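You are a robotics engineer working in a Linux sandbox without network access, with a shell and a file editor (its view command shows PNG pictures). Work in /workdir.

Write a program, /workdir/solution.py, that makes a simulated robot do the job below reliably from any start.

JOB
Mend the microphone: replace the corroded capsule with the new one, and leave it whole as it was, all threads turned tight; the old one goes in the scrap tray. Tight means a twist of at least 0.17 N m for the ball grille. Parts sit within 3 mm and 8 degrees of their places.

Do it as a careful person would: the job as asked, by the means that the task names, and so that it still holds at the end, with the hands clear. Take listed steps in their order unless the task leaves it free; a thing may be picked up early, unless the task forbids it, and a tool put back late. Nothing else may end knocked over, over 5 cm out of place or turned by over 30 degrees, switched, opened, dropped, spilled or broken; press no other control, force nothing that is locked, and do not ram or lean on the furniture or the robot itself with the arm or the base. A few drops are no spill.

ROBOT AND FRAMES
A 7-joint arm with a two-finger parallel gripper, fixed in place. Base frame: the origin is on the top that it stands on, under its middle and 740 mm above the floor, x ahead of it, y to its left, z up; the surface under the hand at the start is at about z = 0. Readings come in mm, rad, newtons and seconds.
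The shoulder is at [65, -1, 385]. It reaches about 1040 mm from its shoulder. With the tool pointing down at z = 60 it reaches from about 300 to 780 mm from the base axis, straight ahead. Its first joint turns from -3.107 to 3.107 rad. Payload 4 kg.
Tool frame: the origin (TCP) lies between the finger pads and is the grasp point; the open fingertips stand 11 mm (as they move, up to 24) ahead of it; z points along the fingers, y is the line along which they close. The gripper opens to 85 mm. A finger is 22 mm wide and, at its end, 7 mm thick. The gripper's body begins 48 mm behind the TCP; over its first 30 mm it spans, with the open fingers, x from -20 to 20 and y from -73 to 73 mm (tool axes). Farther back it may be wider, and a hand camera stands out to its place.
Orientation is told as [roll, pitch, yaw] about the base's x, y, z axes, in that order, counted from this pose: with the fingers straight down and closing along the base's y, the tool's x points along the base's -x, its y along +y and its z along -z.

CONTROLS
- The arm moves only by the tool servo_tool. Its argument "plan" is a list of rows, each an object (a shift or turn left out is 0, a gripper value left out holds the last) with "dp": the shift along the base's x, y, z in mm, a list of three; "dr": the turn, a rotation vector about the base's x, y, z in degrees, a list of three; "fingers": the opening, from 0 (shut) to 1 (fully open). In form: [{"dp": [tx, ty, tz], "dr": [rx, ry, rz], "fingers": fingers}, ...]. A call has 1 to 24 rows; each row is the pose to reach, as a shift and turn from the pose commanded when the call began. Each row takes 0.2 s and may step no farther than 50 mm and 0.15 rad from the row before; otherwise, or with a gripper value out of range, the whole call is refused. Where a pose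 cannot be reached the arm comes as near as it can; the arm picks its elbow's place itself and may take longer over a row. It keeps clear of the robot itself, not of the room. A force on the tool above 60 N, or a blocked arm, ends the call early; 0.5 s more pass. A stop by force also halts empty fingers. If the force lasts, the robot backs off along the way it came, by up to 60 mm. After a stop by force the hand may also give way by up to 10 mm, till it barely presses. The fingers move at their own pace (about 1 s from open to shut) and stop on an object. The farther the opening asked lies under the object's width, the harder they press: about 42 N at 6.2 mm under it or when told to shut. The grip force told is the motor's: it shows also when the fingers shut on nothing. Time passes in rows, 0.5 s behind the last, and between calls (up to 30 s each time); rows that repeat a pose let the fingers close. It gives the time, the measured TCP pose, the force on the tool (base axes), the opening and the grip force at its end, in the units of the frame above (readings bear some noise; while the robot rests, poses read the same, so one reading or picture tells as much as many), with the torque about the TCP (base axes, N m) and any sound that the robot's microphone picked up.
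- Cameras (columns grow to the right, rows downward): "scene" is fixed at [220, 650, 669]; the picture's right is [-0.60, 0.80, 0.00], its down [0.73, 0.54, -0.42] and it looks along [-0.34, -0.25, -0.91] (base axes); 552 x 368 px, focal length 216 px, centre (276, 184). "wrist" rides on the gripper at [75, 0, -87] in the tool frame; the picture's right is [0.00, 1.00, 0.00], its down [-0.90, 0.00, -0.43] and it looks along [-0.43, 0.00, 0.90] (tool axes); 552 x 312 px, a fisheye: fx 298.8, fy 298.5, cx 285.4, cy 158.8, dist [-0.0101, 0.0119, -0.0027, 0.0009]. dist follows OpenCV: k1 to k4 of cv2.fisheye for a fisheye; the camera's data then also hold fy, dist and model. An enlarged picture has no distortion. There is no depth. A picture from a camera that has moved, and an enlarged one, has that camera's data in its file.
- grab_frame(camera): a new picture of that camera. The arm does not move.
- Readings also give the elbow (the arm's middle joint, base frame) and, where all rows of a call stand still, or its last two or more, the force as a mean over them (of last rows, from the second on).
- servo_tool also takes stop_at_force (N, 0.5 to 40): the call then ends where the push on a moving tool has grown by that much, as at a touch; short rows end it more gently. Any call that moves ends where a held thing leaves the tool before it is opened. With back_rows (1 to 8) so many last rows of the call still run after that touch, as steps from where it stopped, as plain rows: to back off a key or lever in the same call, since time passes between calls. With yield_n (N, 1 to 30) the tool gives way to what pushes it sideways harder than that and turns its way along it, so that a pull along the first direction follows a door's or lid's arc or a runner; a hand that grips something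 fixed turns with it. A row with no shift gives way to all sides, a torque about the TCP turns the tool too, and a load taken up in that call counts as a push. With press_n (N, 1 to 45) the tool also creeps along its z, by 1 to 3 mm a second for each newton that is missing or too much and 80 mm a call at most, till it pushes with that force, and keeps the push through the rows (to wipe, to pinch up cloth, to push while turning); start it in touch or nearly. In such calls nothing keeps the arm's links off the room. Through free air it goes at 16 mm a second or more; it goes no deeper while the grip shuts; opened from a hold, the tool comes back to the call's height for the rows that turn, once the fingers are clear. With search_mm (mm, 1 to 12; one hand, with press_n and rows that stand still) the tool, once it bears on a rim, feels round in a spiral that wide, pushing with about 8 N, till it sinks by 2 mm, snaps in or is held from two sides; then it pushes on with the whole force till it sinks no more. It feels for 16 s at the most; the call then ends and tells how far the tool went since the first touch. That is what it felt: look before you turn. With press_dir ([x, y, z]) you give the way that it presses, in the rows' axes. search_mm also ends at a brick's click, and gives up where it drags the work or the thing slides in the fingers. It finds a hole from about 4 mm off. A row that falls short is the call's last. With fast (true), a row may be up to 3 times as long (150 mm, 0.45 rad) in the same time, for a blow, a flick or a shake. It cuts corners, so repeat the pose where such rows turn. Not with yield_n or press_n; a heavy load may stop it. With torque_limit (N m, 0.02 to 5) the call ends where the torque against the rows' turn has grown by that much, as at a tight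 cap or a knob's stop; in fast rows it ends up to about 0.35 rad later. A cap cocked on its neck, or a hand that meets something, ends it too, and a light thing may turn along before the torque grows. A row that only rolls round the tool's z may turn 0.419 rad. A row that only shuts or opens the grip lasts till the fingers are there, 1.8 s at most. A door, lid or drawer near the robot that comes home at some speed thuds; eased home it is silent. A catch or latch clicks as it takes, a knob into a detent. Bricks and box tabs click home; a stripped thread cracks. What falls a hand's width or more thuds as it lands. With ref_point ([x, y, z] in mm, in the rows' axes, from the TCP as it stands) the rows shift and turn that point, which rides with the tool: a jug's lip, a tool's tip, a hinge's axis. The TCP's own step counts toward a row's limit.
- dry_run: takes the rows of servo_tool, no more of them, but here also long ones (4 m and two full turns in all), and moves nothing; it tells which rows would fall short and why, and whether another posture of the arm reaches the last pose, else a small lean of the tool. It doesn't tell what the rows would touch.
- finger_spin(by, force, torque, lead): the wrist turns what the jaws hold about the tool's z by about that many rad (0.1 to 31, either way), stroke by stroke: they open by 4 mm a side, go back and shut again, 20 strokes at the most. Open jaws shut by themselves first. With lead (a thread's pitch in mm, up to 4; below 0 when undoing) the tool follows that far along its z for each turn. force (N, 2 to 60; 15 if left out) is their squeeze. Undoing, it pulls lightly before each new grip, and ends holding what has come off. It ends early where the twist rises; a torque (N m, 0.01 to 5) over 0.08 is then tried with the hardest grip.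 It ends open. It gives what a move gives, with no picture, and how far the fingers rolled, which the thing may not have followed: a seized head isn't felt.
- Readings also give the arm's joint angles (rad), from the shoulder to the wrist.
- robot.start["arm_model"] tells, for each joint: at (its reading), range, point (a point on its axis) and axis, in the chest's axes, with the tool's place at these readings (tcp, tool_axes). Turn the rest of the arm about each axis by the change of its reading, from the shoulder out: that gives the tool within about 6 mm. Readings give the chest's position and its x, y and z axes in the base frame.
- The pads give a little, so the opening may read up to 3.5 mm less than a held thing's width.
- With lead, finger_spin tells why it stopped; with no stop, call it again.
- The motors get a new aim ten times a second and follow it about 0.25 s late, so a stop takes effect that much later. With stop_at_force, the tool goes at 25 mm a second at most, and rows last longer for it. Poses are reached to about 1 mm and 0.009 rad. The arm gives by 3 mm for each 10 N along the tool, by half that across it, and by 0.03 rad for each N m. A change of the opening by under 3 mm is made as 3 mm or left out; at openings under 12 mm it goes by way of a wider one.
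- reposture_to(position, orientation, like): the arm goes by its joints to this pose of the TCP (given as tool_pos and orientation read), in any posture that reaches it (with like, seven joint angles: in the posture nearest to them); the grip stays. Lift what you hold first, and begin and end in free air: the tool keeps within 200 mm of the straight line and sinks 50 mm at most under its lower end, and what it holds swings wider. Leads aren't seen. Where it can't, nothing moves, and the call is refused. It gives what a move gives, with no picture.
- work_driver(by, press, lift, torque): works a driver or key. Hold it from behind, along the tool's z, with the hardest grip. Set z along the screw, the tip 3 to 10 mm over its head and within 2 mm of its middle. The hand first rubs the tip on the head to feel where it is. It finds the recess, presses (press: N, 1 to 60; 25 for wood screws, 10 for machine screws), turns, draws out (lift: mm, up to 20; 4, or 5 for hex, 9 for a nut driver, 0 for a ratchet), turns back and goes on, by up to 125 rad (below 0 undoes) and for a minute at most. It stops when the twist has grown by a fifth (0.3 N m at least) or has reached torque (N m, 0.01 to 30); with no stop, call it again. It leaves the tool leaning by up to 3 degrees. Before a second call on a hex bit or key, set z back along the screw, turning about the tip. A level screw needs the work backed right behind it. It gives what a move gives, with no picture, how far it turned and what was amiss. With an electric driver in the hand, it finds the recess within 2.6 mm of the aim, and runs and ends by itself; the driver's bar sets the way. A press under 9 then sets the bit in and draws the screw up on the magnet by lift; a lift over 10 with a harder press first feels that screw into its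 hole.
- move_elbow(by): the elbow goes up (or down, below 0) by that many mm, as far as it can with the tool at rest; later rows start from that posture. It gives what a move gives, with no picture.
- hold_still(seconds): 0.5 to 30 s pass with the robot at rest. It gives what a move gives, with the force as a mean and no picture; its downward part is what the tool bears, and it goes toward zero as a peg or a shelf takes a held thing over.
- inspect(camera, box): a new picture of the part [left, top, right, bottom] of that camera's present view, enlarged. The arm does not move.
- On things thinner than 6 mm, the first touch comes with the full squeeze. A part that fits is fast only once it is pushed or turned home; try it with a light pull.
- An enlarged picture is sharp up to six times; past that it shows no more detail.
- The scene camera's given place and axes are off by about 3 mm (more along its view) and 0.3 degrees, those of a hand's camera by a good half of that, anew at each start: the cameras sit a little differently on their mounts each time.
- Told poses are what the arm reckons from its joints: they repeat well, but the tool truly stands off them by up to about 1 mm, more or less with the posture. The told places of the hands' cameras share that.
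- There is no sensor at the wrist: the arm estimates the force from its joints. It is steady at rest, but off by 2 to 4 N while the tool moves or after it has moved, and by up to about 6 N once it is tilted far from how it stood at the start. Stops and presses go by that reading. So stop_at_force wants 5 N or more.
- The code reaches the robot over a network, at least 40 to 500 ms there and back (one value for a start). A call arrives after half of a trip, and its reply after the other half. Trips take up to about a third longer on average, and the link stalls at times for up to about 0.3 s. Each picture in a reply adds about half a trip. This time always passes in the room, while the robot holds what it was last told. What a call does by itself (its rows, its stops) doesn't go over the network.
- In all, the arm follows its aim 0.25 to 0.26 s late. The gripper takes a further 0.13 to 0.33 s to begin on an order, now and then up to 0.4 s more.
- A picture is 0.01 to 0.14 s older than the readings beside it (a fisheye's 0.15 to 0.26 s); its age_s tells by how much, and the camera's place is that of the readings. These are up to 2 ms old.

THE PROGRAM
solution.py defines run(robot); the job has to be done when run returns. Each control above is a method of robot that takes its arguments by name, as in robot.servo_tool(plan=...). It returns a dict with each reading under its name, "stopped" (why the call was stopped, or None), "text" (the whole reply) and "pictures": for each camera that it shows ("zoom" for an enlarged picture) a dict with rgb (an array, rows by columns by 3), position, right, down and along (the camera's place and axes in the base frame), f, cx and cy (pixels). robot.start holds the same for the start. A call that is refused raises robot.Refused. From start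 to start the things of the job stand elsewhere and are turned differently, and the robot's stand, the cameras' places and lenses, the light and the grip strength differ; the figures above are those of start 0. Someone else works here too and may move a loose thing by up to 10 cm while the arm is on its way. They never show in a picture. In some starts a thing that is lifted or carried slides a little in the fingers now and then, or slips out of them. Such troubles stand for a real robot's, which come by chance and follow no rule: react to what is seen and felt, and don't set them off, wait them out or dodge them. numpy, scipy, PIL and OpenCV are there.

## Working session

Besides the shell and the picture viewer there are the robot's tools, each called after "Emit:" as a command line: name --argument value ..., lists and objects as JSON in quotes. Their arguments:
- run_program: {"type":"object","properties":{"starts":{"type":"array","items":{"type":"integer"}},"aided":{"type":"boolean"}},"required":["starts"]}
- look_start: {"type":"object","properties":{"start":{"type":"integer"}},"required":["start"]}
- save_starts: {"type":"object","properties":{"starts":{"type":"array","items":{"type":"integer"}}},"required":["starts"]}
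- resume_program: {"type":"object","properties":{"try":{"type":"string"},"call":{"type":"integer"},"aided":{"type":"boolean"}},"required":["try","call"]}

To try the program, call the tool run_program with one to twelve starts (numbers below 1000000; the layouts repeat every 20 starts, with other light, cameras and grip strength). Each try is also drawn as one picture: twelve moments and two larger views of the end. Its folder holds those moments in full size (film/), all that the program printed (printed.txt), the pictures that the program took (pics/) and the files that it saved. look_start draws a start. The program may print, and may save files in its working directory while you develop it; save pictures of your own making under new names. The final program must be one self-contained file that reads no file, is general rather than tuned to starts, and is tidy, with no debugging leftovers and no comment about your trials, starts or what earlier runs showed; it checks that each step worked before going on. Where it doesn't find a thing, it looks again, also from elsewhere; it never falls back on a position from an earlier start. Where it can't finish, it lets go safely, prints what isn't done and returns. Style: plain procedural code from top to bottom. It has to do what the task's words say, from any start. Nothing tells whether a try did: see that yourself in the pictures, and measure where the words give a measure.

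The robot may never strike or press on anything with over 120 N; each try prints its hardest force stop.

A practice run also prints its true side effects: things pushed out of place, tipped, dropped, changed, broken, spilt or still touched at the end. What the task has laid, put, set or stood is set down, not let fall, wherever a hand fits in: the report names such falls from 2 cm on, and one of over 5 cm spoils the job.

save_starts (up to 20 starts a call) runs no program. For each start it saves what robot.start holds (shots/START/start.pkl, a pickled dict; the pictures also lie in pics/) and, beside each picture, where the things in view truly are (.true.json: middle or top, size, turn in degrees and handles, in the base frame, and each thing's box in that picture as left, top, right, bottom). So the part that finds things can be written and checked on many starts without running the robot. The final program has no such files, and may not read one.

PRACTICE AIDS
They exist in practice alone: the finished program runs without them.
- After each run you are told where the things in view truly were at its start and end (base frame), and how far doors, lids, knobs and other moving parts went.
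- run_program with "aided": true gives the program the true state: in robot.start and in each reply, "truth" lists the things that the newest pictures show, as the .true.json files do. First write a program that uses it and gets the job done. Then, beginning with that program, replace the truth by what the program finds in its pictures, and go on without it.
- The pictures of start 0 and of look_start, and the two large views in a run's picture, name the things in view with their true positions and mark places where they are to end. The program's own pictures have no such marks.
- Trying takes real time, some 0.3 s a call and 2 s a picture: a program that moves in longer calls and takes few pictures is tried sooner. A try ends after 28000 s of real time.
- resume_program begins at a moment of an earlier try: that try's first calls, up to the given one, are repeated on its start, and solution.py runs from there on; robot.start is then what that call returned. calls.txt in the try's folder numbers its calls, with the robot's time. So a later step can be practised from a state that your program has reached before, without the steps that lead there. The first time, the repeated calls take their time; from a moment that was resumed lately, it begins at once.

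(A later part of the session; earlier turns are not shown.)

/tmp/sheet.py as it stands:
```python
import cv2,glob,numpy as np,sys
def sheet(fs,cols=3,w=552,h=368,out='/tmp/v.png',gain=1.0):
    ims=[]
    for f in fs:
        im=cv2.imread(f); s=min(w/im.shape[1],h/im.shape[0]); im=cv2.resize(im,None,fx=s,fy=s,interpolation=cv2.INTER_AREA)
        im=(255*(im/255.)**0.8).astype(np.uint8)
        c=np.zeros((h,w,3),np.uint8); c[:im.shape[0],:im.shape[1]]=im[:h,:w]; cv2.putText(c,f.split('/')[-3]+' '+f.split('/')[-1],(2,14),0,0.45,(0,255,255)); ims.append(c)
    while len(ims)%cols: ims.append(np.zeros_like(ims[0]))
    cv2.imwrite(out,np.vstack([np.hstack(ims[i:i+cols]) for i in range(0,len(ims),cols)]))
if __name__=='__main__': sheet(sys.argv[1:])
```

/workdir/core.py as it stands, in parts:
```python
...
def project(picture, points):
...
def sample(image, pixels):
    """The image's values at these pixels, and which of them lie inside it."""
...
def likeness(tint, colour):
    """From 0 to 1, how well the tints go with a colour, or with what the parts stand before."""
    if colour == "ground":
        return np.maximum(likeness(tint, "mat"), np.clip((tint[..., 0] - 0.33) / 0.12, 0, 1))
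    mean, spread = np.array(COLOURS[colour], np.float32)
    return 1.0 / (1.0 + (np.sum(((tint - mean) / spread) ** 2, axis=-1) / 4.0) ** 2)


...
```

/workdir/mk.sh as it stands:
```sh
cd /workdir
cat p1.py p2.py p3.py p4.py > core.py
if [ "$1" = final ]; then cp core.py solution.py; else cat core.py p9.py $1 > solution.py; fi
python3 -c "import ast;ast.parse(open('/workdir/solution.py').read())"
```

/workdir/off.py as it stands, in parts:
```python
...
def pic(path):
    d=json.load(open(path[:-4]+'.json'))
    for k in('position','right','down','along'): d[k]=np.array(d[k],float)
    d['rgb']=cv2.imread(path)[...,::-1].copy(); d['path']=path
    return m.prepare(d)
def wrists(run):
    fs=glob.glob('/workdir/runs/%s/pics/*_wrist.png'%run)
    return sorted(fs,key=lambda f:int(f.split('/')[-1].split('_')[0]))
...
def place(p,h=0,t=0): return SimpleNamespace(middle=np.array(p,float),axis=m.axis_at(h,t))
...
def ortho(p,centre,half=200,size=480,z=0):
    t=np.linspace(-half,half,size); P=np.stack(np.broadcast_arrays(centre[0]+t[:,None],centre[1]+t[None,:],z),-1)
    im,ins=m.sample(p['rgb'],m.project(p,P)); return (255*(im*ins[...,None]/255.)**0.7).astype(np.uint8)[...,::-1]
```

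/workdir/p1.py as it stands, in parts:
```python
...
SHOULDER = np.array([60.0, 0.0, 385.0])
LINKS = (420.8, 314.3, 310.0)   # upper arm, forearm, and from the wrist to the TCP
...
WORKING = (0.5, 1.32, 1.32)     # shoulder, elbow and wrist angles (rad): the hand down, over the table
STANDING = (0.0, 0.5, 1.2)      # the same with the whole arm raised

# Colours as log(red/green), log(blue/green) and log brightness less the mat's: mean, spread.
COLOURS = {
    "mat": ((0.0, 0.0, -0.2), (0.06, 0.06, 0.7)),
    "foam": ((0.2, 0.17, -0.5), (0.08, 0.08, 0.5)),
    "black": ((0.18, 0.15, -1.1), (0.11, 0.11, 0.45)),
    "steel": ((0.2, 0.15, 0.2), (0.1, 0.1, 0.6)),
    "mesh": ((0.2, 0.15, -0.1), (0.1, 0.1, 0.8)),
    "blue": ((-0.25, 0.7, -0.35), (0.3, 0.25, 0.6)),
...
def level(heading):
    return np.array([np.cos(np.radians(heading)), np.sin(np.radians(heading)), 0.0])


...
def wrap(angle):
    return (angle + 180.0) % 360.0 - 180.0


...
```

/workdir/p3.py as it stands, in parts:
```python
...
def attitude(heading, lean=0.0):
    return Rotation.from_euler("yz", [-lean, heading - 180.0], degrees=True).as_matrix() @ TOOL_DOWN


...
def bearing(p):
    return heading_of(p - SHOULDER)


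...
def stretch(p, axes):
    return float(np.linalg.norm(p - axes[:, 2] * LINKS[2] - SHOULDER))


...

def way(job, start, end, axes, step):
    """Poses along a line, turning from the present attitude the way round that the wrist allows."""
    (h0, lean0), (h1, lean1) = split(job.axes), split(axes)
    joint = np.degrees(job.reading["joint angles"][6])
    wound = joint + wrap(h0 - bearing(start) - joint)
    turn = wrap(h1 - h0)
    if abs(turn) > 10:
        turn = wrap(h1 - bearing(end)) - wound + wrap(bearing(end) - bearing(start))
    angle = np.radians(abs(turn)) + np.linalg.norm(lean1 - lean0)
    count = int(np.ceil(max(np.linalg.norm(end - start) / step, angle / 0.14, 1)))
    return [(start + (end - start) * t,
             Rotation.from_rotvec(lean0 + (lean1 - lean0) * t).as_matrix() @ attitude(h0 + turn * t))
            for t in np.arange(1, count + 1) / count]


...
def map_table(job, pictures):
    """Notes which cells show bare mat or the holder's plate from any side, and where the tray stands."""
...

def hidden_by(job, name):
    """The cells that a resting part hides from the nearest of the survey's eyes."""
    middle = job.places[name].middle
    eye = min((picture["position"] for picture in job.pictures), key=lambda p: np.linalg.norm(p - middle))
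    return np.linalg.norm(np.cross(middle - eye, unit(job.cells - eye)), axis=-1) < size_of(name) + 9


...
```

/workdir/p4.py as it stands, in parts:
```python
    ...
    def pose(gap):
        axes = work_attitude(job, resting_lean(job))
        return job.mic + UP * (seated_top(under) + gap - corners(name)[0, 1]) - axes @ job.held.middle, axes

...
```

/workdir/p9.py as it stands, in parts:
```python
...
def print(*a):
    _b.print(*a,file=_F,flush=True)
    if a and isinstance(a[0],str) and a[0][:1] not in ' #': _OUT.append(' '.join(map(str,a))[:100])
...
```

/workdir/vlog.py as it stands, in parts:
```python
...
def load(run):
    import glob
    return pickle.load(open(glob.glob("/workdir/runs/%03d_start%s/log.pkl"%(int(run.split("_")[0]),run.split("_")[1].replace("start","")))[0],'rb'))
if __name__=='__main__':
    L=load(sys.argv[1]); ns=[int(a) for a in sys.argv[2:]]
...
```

Emit:
run_program --starts '[12]' --aided true

```text
start 12: the program ran to its end; ended at 20 s after 11 calls; force stops 0; side effects: none; picture: runs/035_start12/film.png
truly, at the start (base frame, mm): new capsule middle [493.0, 167.0, 12.0], turned -163.0 degrees; ball grille middle [580.0, 200.0, 145.0], turned 0.0 degrees; scrap tray top [424.0, 304.0, 4.0], turned 39.0 degrees; scrap tray middle [424.0, 304.0, 11.0], turned 39.0 degrees
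truly, at the end (base frame, mm): new capsule middle [493.0, 167.0, 12.0], turned -163.0 degrees; ball grille middle [580.0, 200.0, 145.0], turned 0.0 degrees; scrap tray top [424.0, 304.0, 4.0], turned 39.0 degrees
[519.6 200.6 480.4] [0.738, 0.026, -0.031, 2.033, 1.192, 0.667, 1.532] [72.1, 3.0, 805.0]
[520.6 199.5 640.1] [0.86, -0.113, 0.0, 1.866, 1.264, 0.841, 1.641] [33.0, -40.0, 803.0]
[ 519.8 -149.9  599.4] [1.056, -0.693, 0.902, 1.993, 0.995, 0.539, 2.618] [-64.1, -234.1, 712.0]
[ 520.1 -149.5  600.9] [0.691, -0.168, 0.501, 1.861, 1.1, 0.932, 1.806] [12.2, -46.9, 799.9]
[520.2 419.8 599.4] [1.14, 0.253, 0.044, 1.51, 1.148, 0.902, 1.672] [109.0, 94.0, 791.8]
{'at': [0.79011, 0.29095, -0.05986, 1.6064, 0.0171, 1.24459, 2.28673], 'range': [[-3.05433, 3.05433], [-2.19911, 2.19911], [-3.05433, 3.05433], [0.03491, 2.53073], [-3.05433, 3.05433], [-2.04204, 2.04204], [-3.05433, 3.05433]], 'point': [[60.0, 0.0, -128.3], [63.8, -3.8, 0.0], [110.8, 34.6, 201.6], [148.5, 81.7, 403.2], [273.6, 234.7, 336.5], [339.5, 310.4, 302.6], [339.2, 310.6, 135.2]], 'axis': [[0.0, 0.0, 1.0], [-0.7104, 0.7038, 0.0], [-0.2019, -0.2038, -0.958], [-0.7494, 0.6619, 0.0171], [-0.623, -0.7136, 0.3204], [-0.7531, 0.6579, 0.001], [0.0007, -0.0008, 1.0]], 'slides': [False, False, False, False, False, False, False], 'tcp': [339.1, 310.7, -6.9], 'tool_axes': [[-1.0, 0.0021, 0.0007], [0.0021, 1.0, 0.0008], [-0.0007, 0.0008, -1.0]]}
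```

```bash
cd /workdir; sh mk.sh final; ls runs/035_start12/pics; python3 - <<'E'
import sys; sys.path.insert(0,'/tmp')
from sheet import sheet
import glob
fs=sorted(glob.glob('runs/035_start12/pics/*_wrist.png'))[1:]+['runs/035_start12/pics/000_scene.png']
sheet(fs,cols=2,w=828,h=468)
E
```

```text
000_scene.json
000_scene.png
000_wrist.json
000_wrist.png
003_wrist.json
003_wrist.png
006_wrist.json
006_wrist.png
008_wrist.json
008_wrist.png
011_wrist.json
011_wrist.png
014_wrist.json
014_wrist.png
```

View /tmp/v.png

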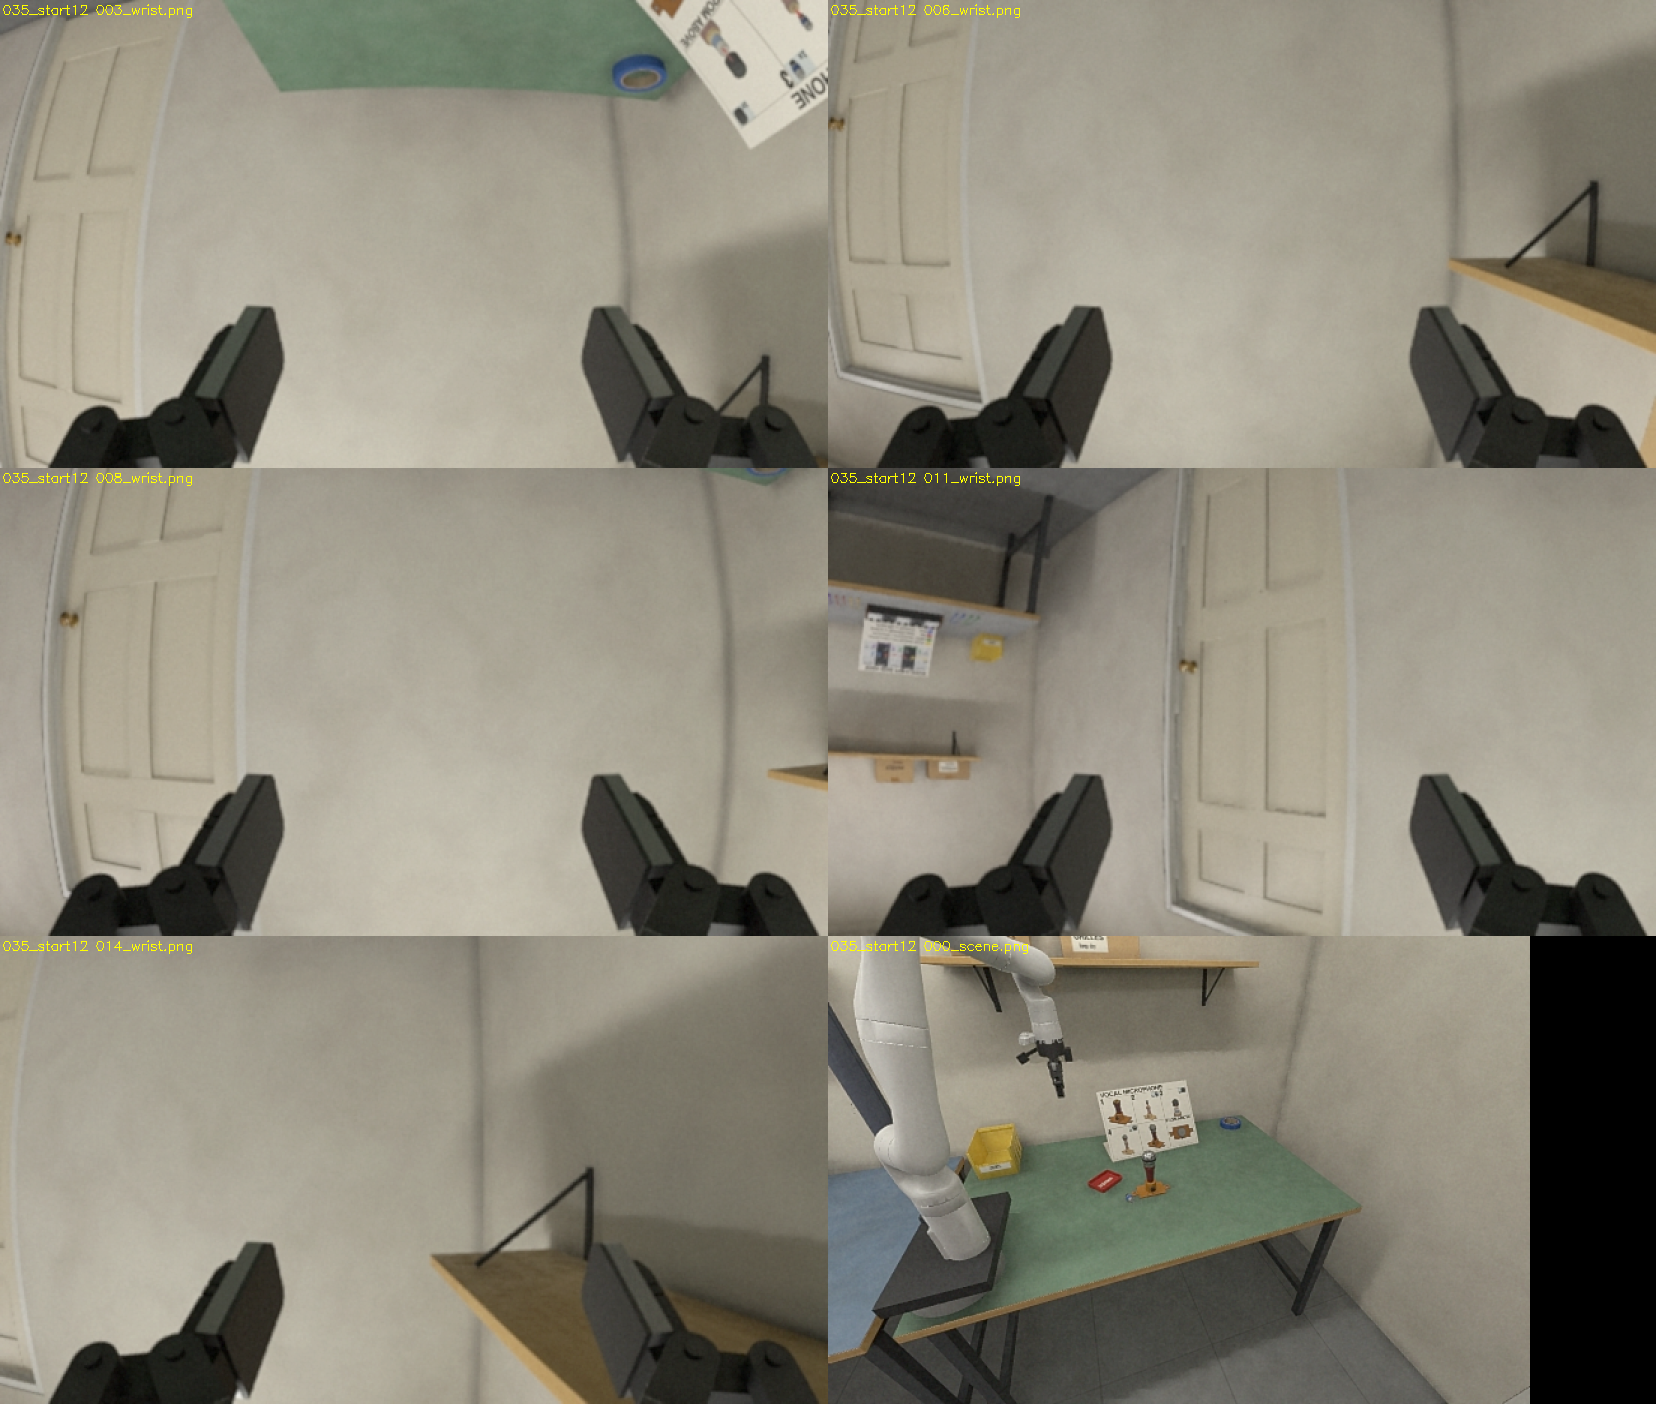

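```bash
cd /workdir; cat > /tmp/tri.py <<'E'
import sys; sys.path.insert(0,'/workdir')
from off import *
from scipy.optimize import least_squares
P={k:pic('/workdir/runs/035_start12/pics/%s.png'%k) for k in('003_wrist','006_wrist','008_wrist','014_wrist','000_scene')}
s=468/368
pts={'shelf corner':{'006_wrist':(414,174),'008_wrist':(512,202.7),'014_wrist':(287.3,213.3),'000_scene':(430/s,30/s)},
'bracket bottom':{'006_wrist':(510.7,121.3),'014_wrist':(393.3,154.7),'003_wrist':(510.7,237.3),'000_scene':(376/s,69/s)},
'brace top':{'006_wrist':(452.7,177.3),'014_wrist':(318,219.3)},
'bench back corner':{'003_wrist':(438,66.7),'008_wrist':(511,11.5),'000_scene':((1242-828)/s,(1115-936)/s)},
'bench front corner':{'003_wrist':(186,60.7),'000_scene':((1360-828)/s,(1208-936)/s)}}
for k,o in pts.items():
    r=least_squares(lambda x:np.concatenate([m.project(P[n],x)-uv for n,uv in o.items()]),[1100,500,500]); print(k,r.x,r.fun)
def onplane(p,uv,ax,val):
    def f(x):
        q=np.insert(x,ax,val); return m.project(p,q)-uv
    r=least_squares(f,[400,400]); return np.insert(r.x,ax,val)
print('left bracket',onplane(P['000_scene'],(171/s,75/s),1,750))
print('left bench front',onplane(P['000_scene'],((897-828)/s,(1336-936)/s),2,0),'back',onplane(P['000_scene'],((966-828)/s,(1152-936)/s),2,0))
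E
python3 /tmp/tri.py
```

```text
shelf corner [1121.4  530.6  707.8] [-0.  -0.1  0.3 -1.2 -0.1  0.7  0.2 -0.7]
bracket bottom [994.9 747.8 564.2] [-0.  -0.1  0.   0.4 -0.1 -0.3 -0.2 -0. ]
brace top [996.6 572.6 697.6] [-0.  -0.1  0.   0.1]
bench back corner [1256.   731.4    2.3] [ 0.2  0.  -0.6 -0.2 -0.4 -0.4]
bench front corner [1246.6 -128.8    2.2] [-0.2 -0.6  0.4 -0.8]
left bracket [154.5 750.  562.9]
left bench front [ -92.  -132.3    0. ] back [-158.   756.3    0. ]
```

```bash
cd /workdir; cat > /tmp/walls.py <<'E'
import sys; sys.path.insert(0,'/workdir')
from off import *
RUNS={0:'033_start40',**{i:'031_start%d'%i for i in range(1,10)},**{i:'034_start%d'%i for i in range(10,15)}}
MIC={0:(100,570,-90),1:(580,0,0),2:(509,226,0),3:(100,570,-90),4:(150,570,-90),5:(150,520,-90),6:(200,570,-90),7:(200,570,-90),8:(150,570,-90),9:(100,570,-90),10:(200,520,-90),11:(368,297,-135),12:(580,200,0),13:(150,570,-90),14:(403,332,-135)}
def surv(k): return [pic(f) for f in wrists(RUNS[k])[1:5]]
if __name__=='__main__':
    ims=[]
    for k in RUNS:
        ps=surv(k); c=np.array([*MIC[k][:2],0.])
        o=[ortho(p,c,750,330) for p in ps]
        acc=np.zeros_like(o[0]); 
        for p,im in zip(ps,o):
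            t=np.linspace(-750,750,330); P=np.stack(np.broadcast_arrays(c[0]+t[:,None],c[1]+t[None,:],0),-1)
            tint,ins=m.sample(p['tint'],m.project(p,P)); mat=ins&(m.likeness(tint,'mat')>0.5)
            up=mat|((im.sum(2)>acc.sum(2))&~(locals().get('M',np.zeros((330,330),bool)) if p is not ps[0] else np.zeros((330,330),bool)))
            acc[up]=im[up]; M=mat if p is ps[0] else M|mat
        acc=np.ascontiguousarray(acc); cv2.circle(acc,(int(165+(0-c[1])*.22),int(165+(60-c[0])*.22)),5,(0,0,255),-1); cv2.putText(acc,str(k),(2,14),0,0.5,(0,255,255)); ims.append(acc)
    cv2.imwrite('/tmp/v.png',np.vstack([np.hstack(ims[i:i+5]) for i in range(0,15,5)]))
E
python3 /tmp/walls.py; grep -h "at the start" -r runs/031_start2/*.txt | head -2; python3 -c "
import json,glob
for i in range(10):
    d=json.load(open(glob.glob('/workdir/shots/%d/pics/*scene.true.json'%i)[0]))
    d=d if isinstance(d,list) else d.get('things',d)
    print(i,[(t['name'][:6],t.get('centre') or t.get('top'),t.get('turn',t.get('yaw'))) for t in d if t['name'] in('ball grille','leaflet')])
"
```

```text
0 [('ball g', [100.0, 570.0, 145.0], -90.0)]
1 [('ball g', [580.0, 0.0, 145.0], 0.0), ('leafle', [598.0, 353.0, 133.0], -1.0)]
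2 [('ball g', [509.0, 226.0, 145.0], -135.0), ('leafle', [732.0, 11.0, 133.0], -145.0)]
3 [('ball g', [100.0, 570.0, 145.0], -90.0)]
4 [('ball g', [150.0, 570.0, 145.0], -90.0)]
5 [('ball g', [150.0, 520.0, 145.0], -90.0)]
6 [('ball g', [200.0, 570.0, 145.0], -90.0), ('leafle', [568.0, 504.0, 133.0], -87.0)]
7 [('ball g', [200.0, 570.0, 145.0], -90.0)]
8 [('ball g', [150.0, 570.0, 145.0], -90.0), ('leafle', [542.0, 481.0, 133.0], -96.0)]
9 [('ball g', [100.0, 570.0, 145.0], -90.0)]
```

View /tmp/v.png

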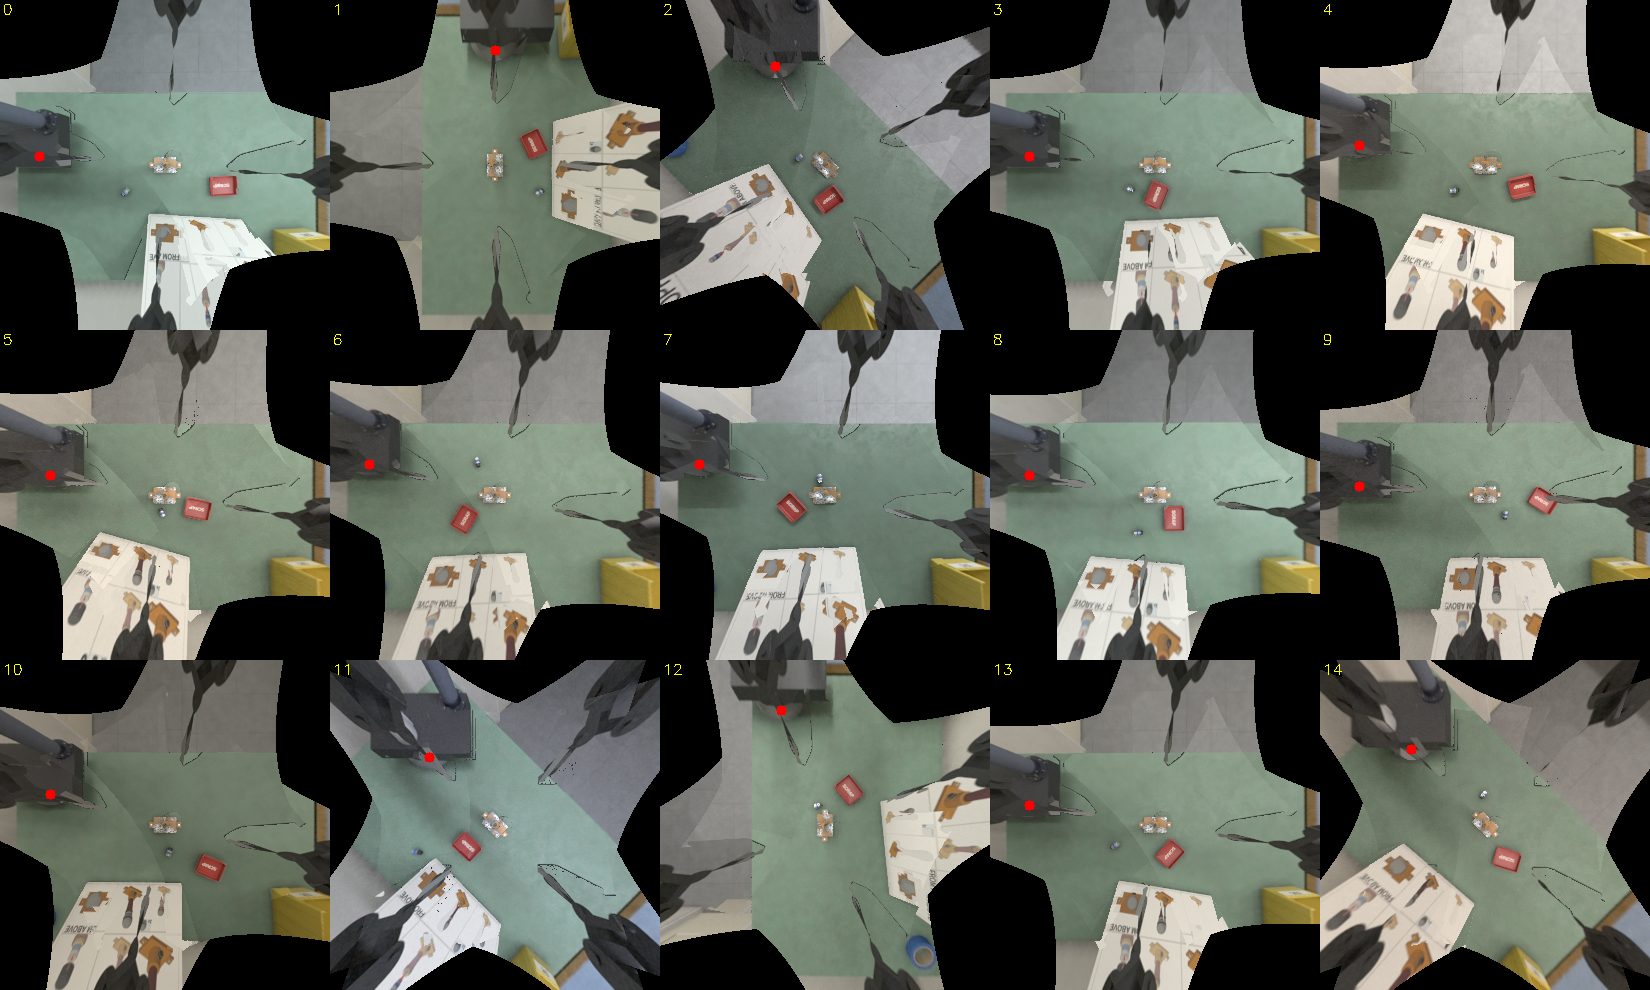

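```bash
cd /workdir; cat > solution.py <<'E'
def run(robot):
    s=robot.start
    print({k:s.get(k) for k in('stopped','tool_pos','orientation','joint angles','elbow')})
E
```

```text
(no output)
```

Emit:
resume_program --try "034_start11" --call 104

```text
start 11: the program ran to its end; ended at 250 s after 0 calls; force stops 0; side effects: none; picture: runs/036_start11/film.png
truly, at the start (base frame, mm): new capsule middle [487.0, -47.0, 12.0], turned 83.0 degrees; ball grille middle [368.0, 297.0, 145.0], turned -135.0 degrees; scrap tray top [462.0, 175.0, 4.0], turned -134.0 degrees
truly, at the end (base frame, mm): pop filter middle [512.0, 337.0, 12.0], turned -142.0 degrees; new capsule middle [487.0, -47.0, 12.0], turned 83.0 degrees; ball grille middle [332.0, 442.0, 27.0], turned 60.0 degrees; corroded capsule middle [492.0, 189.0, 16.0], turned 113.0 degrees; scrap tray top [463.0, 175.0, 4.0], turned -134.0 degrees; scrap tray middle [463.0, 175.0, 11.0], turned -134.0 degrees; leaflet middle [734.0, 106.0, 133.0], turned -135.0 degrees
{'stopped': 'stopped in row 10: the arm was blocked; the commanded pose is now the measured one', 'tool_pos': [478.7, 35.1, 195.4], 'orientation': [-0.218, 0.382, -2.112], 'joint angles': [-0.648, 0.719, -0.632, 1.874, -0.051, 0.71, 1.244], 'elbow': [274.9, -170.9, 703.9]}
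```

Emit:
resume_program --try "034_start11" --call 121

```text
start 11: the program ran to its end; ended at 284 s after 0 calls; force stops 0; side effects: none; picture: runs/037_start11/film.png
truly, at the start (base frame, mm): new capsule middle [487.0, -47.0, 12.0], turned 83.0 degrees; ball grille middle [368.0, 297.0, 145.0], turned -135.0 degrees; scrap tray top [462.0, 175.0, 4.0], turned -134.0 degrees
truly, at the end (base frame, mm): pop filter middle [512.0, 337.0, 12.0], turned -142.0 degrees; new capsule middle [487.0, -47.0, 12.0], turned 83.0 degrees; ball grille middle [332.0, 442.0, 27.0], turned 60.0 degrees; corroded capsule middle [492.0, 189.0, 16.0], turned 113.0 degrees; scrap tray top [463.0, 175.0, 4.0], turned -134.0 degrees; scrap tray middle [463.0, 175.0, 11.0], turned -134.0 degrees; leaflet middle [734.0, 106.0, 133.0], turned -135.0 degrees
{'stopped': 'stopped in row 14: the arm was blocked (forearm on something outside); the commanded pose is now the measured one', 'tool_pos': [468.9, -17.9, 323.7], 'orientation': [-0.388, -0.609, 2.196], 'joint angles': [-0.684, 0.553, -0.284, 1.676, -0.51, 1.29, -0.419], 'elbow': [226.9, -142.9, 743.9]}
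```

Emit:
resume_program --try "034_start11" --call 172

```text
start 11: the program ran to its end; ended at 385 s after 0 calls; force stops 0; side effects: pressed on green bench shelf with the arm or base; picture: runs/038_start11/film.png
truly, at the start (base frame, mm): new capsule middle [487.0, -47.0, 12.0], turned 83.0 degrees; ball grille middle [368.0, 297.0, 145.0], turned -135.0 degrees; scrap tray top [462.0, 175.0, 4.0], turned -134.0 degrees
truly, at the end (base frame, mm): pop filter middle [512.0, 337.0, 12.0], turned -142.0 degrees; new capsule middle [487.0, -47.0, 12.0], turned 83.0 degrees; ball grille middle [332.0, 442.0, 27.0], turned 60.0 degrees; corroded capsule middle [492.0, 189.0, 16.0], turned 113.0 degrees; scrap tray top [463.0, 175.0, 4.0], turned -134.0 degrees; scrap tray middle [463.0, 175.0, 11.0], turned -134.0 degrees; leaflet middle [734.0, 106.0, 133.0], turned -135.0 degrees; masking tape middle [276.0, -389.0, 13.0], turned -135.0 degrees
{'stopped': 'stopped in row 6: the arm was blocked (upper arm on something outside); the commanded pose is now the measured one', 'tool_pos': [488.1, -62.5, 232.0], 'orientation': [0.037, 0.773, -1.55], 'joint angles': [-0.379, 0.789, 0.339, 1.641, -0.834, 1.422, 2.69], 'elbow': [336.9, -115.9, 679.9]}
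```

```bash
cd /workdir; python3 - <<'E'
s=open('p1.py').read()
s=s.replace('''STANDING = (0.0, 0.5, 1.2)      # the same with the whole arm raised
''','''STANDING = (0.0, 0.5, 1.2)      # the same with the whole arm raised
ARM_ROOM = 110.0                # kept free round the middle line of the arm

# A shelf hangs over the back of the bench, on braces that slope down to the wall.
BENCH_DEPTH = 880.0             # from the bench's front edge to the wall
SHELF_DEPTH = 220.0
SHELF_HEIGHT = 700.0
BRACE_HEIGHT = 560.0
''')
open('p1.py','w').write(s)
s=open('p3.py').read()
s=s.replace('''def way(job, start, end, axes, step):''','''def arm_points(p, axes, swivel=0.0):
    """The elbow, and points along the arm's middle line, with the elbow swung aside from its highest place."""
    wrist, extent = p - axes[:, 2] * LINKS[2], stretch(p, axes)
    along = (wrist - SHOULDER) / extent
    aside = level(bearing(wrist) + 90)
    foot = (LINKS[0] ** 2 - LINKS[1] ** 2 + extent ** 2) / (2 * extent)
    outward = np.cross(along, aside) * np.cos(np.radians(swivel)) + aside * np.sin(np.radians(swivel))
    elbow = SHOULDER + along * foot + outward * np.sqrt(max(LINKS[0] ** 2 - foot ** 2, 0.0))
    return elbow, np.linspace([SHOULDER, elbow, wrist], [elbow, wrist, p - axes[:, 2] * 100], 9).reshape(-1, 3)


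def shelf_room(job, p, axes, swivel=0.0):
    """How much room the arm has to spare before the wall and its shelf, with the hand in this pose."""
    if job.wall is None:
        return np.inf
    points, slope = arm_points(p, axes, swivel)[1], (SHELF_HEIGHT - BRACE_HEIGHT) / SHELF_DEPTH
    out = (points - job.wall.point) @ job.wall.normal
    under = (BRACE_HEIGHT + slope * out - points[:, 2]) / np.hypot(1, slope)
    return float(np.minimum(out, np.maximum(out - SHELF_DEPTH, under)).min()) - ARM_ROOM


def off_shelf(job, p, axes):
    """The place itself, or the nearest one straight out from the wall that keeps the arm off the shelf."""
    for _ in range(80):
        if shelf_room(job, p, axes) >= 0:
            break
        p = p + 5 * job.wall.normal
    return p


def way(job, start, end, axes, step):''')
s=s.replace('''def hidden_by(job, name):''','''def find_wall(job):
    """The bench's front edge is on the side where the mat ends soonest, and the wall across from it."""
    sides = np.array([level(heading) for heading in range(360)])
    extents = np.percentile((job.cells[job.bare][::5] - job.mic) @ sides.T, 99.8, axis=0)
    front = sides[extents.argmin()]
    job.wall = SimpleNamespace(point=job.mic + front * (extents.min() - BENCH_DEPTH), normal=front)


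def hidden_by(job, name):''')
open('p3.py','w').write(s)
E
sh mk.sh final; cat > /tmp/w2.py <<'E'
import sys; sys.path.insert(0,'/tmp')
from walls import *
from scipy.spatial.transform import Rotation
J={}
for k in RUNS:
    job=SimpleNamespace(mic=np.array([*MIC[k][:2],0.]),stack=[],held=None,places={},tray=None,once_clear=np.zeros((401,401),bool),pictures=[],shunned=[])
    m.map_table(job,surv(k)); m.find_wall(job); J[k]=job
    sides=np.array([m.level(h) for h in range(360)]); ex=np.percentile((job.cells[job.bare][::5]-job.mic)@sides.T,99.8,axis=0)
    h=ex.argmin(); far=np.abs(m.wrap(np.arange(360)-h))>30
    print(k,'front',h,'ext %.0f'%ex.min(),'next %.0f at %d'%(ex[far].min(),np.arange(360)[far][ex[far].argmin()]),'shoulder d %.0f'%((m.SHOULDER-job.wall.point)@job.wall.normal))
job=J[11]
for p,o,e in (([478.7, 35.1, 195.4],[-0.218, 0.382, -2.112],[274.9, -170.9, 703.9]),([468.9, -17.9, 323.7],[-0.388, -0.609, 2.196],[226.9, -142.9, 743.9]),([488.1, -62.5, 232.0],[0.037, 0.773, -1.55],[336.9, -115.9, 679.9])):
    p=np.array(p);e=np.array(e);a=Rotation.from_euler('xyz',o).as_matrix()@m.TOOL_DOWN
    sw=min(range(-90,90),key=lambda s:np.linalg.norm(m.arm_points(p,a,s)[0]-e))
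    d=lambda q:(q-job.wall.point)@job.wall.normal
    w=p-310*a[:,2]
    print('swivel',sw,m.arm_points(p,a,sw)[0]-e,'dist',m.shelf_room(job,p,a,sw)+110,'inline',m.shelf_room(job,p,a)+110,'elbow d,z',d(e),e[2],'wrist',d(w),w[2],'tcp',d(p))
c=np.array([487.,-47,0])
for z in (20,90,160,230,330): print(z,[round(m.shelf_room(job,c+m.UP*z,m.attitude(0),s)) for s in(0,-15,-30,-55,-80)],m.off_shelf(job,c+m.UP*z,m.attitude(0))-c)
pickle.dump(J,open('/tmp/J.pkl','wb'))
E
python3 /tmp/w2.py
```

```text
0 front 180 ext 330 next 449 at 14 shoulder d 590
1 front 270 ext 330 next 488 at 92 shoulder d 550
2 front 135 ext 325 next 394 at 314 shoulder d 712
3 front 180 ext 328 next 463 at 8 shoulder d 592
4 front 180 ext 325 next 484 at 356 shoulder d 645
5 front 180 ext 323 next 457 at 348 shoulder d 647
6 front 180 ext 327 next 474 at 211 shoulder d 692
7 front 179 ext 327 next 472 at 210 shoulder d 684
8 front 180 ext 330 next 493 at 0 shoulder d 640
9 front 180 ext 330 next 465 at 6 shoulder d 590
10 front 180 ext 328 next 446 at 211 shoulder d 692
11 front 135 ext 331 next 430 at 338 shoulder d 557
12 front 270 ext 330 next 486 at 87 shoulder d 750
13 front 180 ext 328 next 479 at 3 shoulder d 642
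14 front 135 ext 332 next 422 at 318 shoulder d 555
swivel -24 [0.1 2.  1. ] dist 54.24154269854586 inline 92.31570279661099 elbow d,z 284.403958206571 703.9 wrist 193.62426440175093 476.2472480493283 tcp 285.95959312518147
swivel -10 [ 0.8  0.9 -0.1] dist 39.39294914456532 inline 42.52508720910282 elbow d,z 338.14407357674867 743.9 wrist 112.06944715188587 559.0679673982537 tcp 255.4125801779226
swivel 13 [ 0.9  1.7 -0.2] dist 58.541883810284276 inline 48.65593672142833 elbow d,z 279.4542107382652 679.9 wrist 62.128065483691806 453.7520254012027 tcp 210.29916753822084
20 [-14, -30, -28, 16, 27] [-60.1  60.1  20. ]
90 [-17, -51, -56, -17, 32] [-24.7  24.7  90. ]
160 [-2, -33, -61, -42, 28] [ -7.1   7.1 160. ]
230 [-17, -26, -47, -59, -1] [-17.7  17.7 230. ]
330 [-58, -63, -65, -71, -58] [-77.8  77.8 330. ]
```

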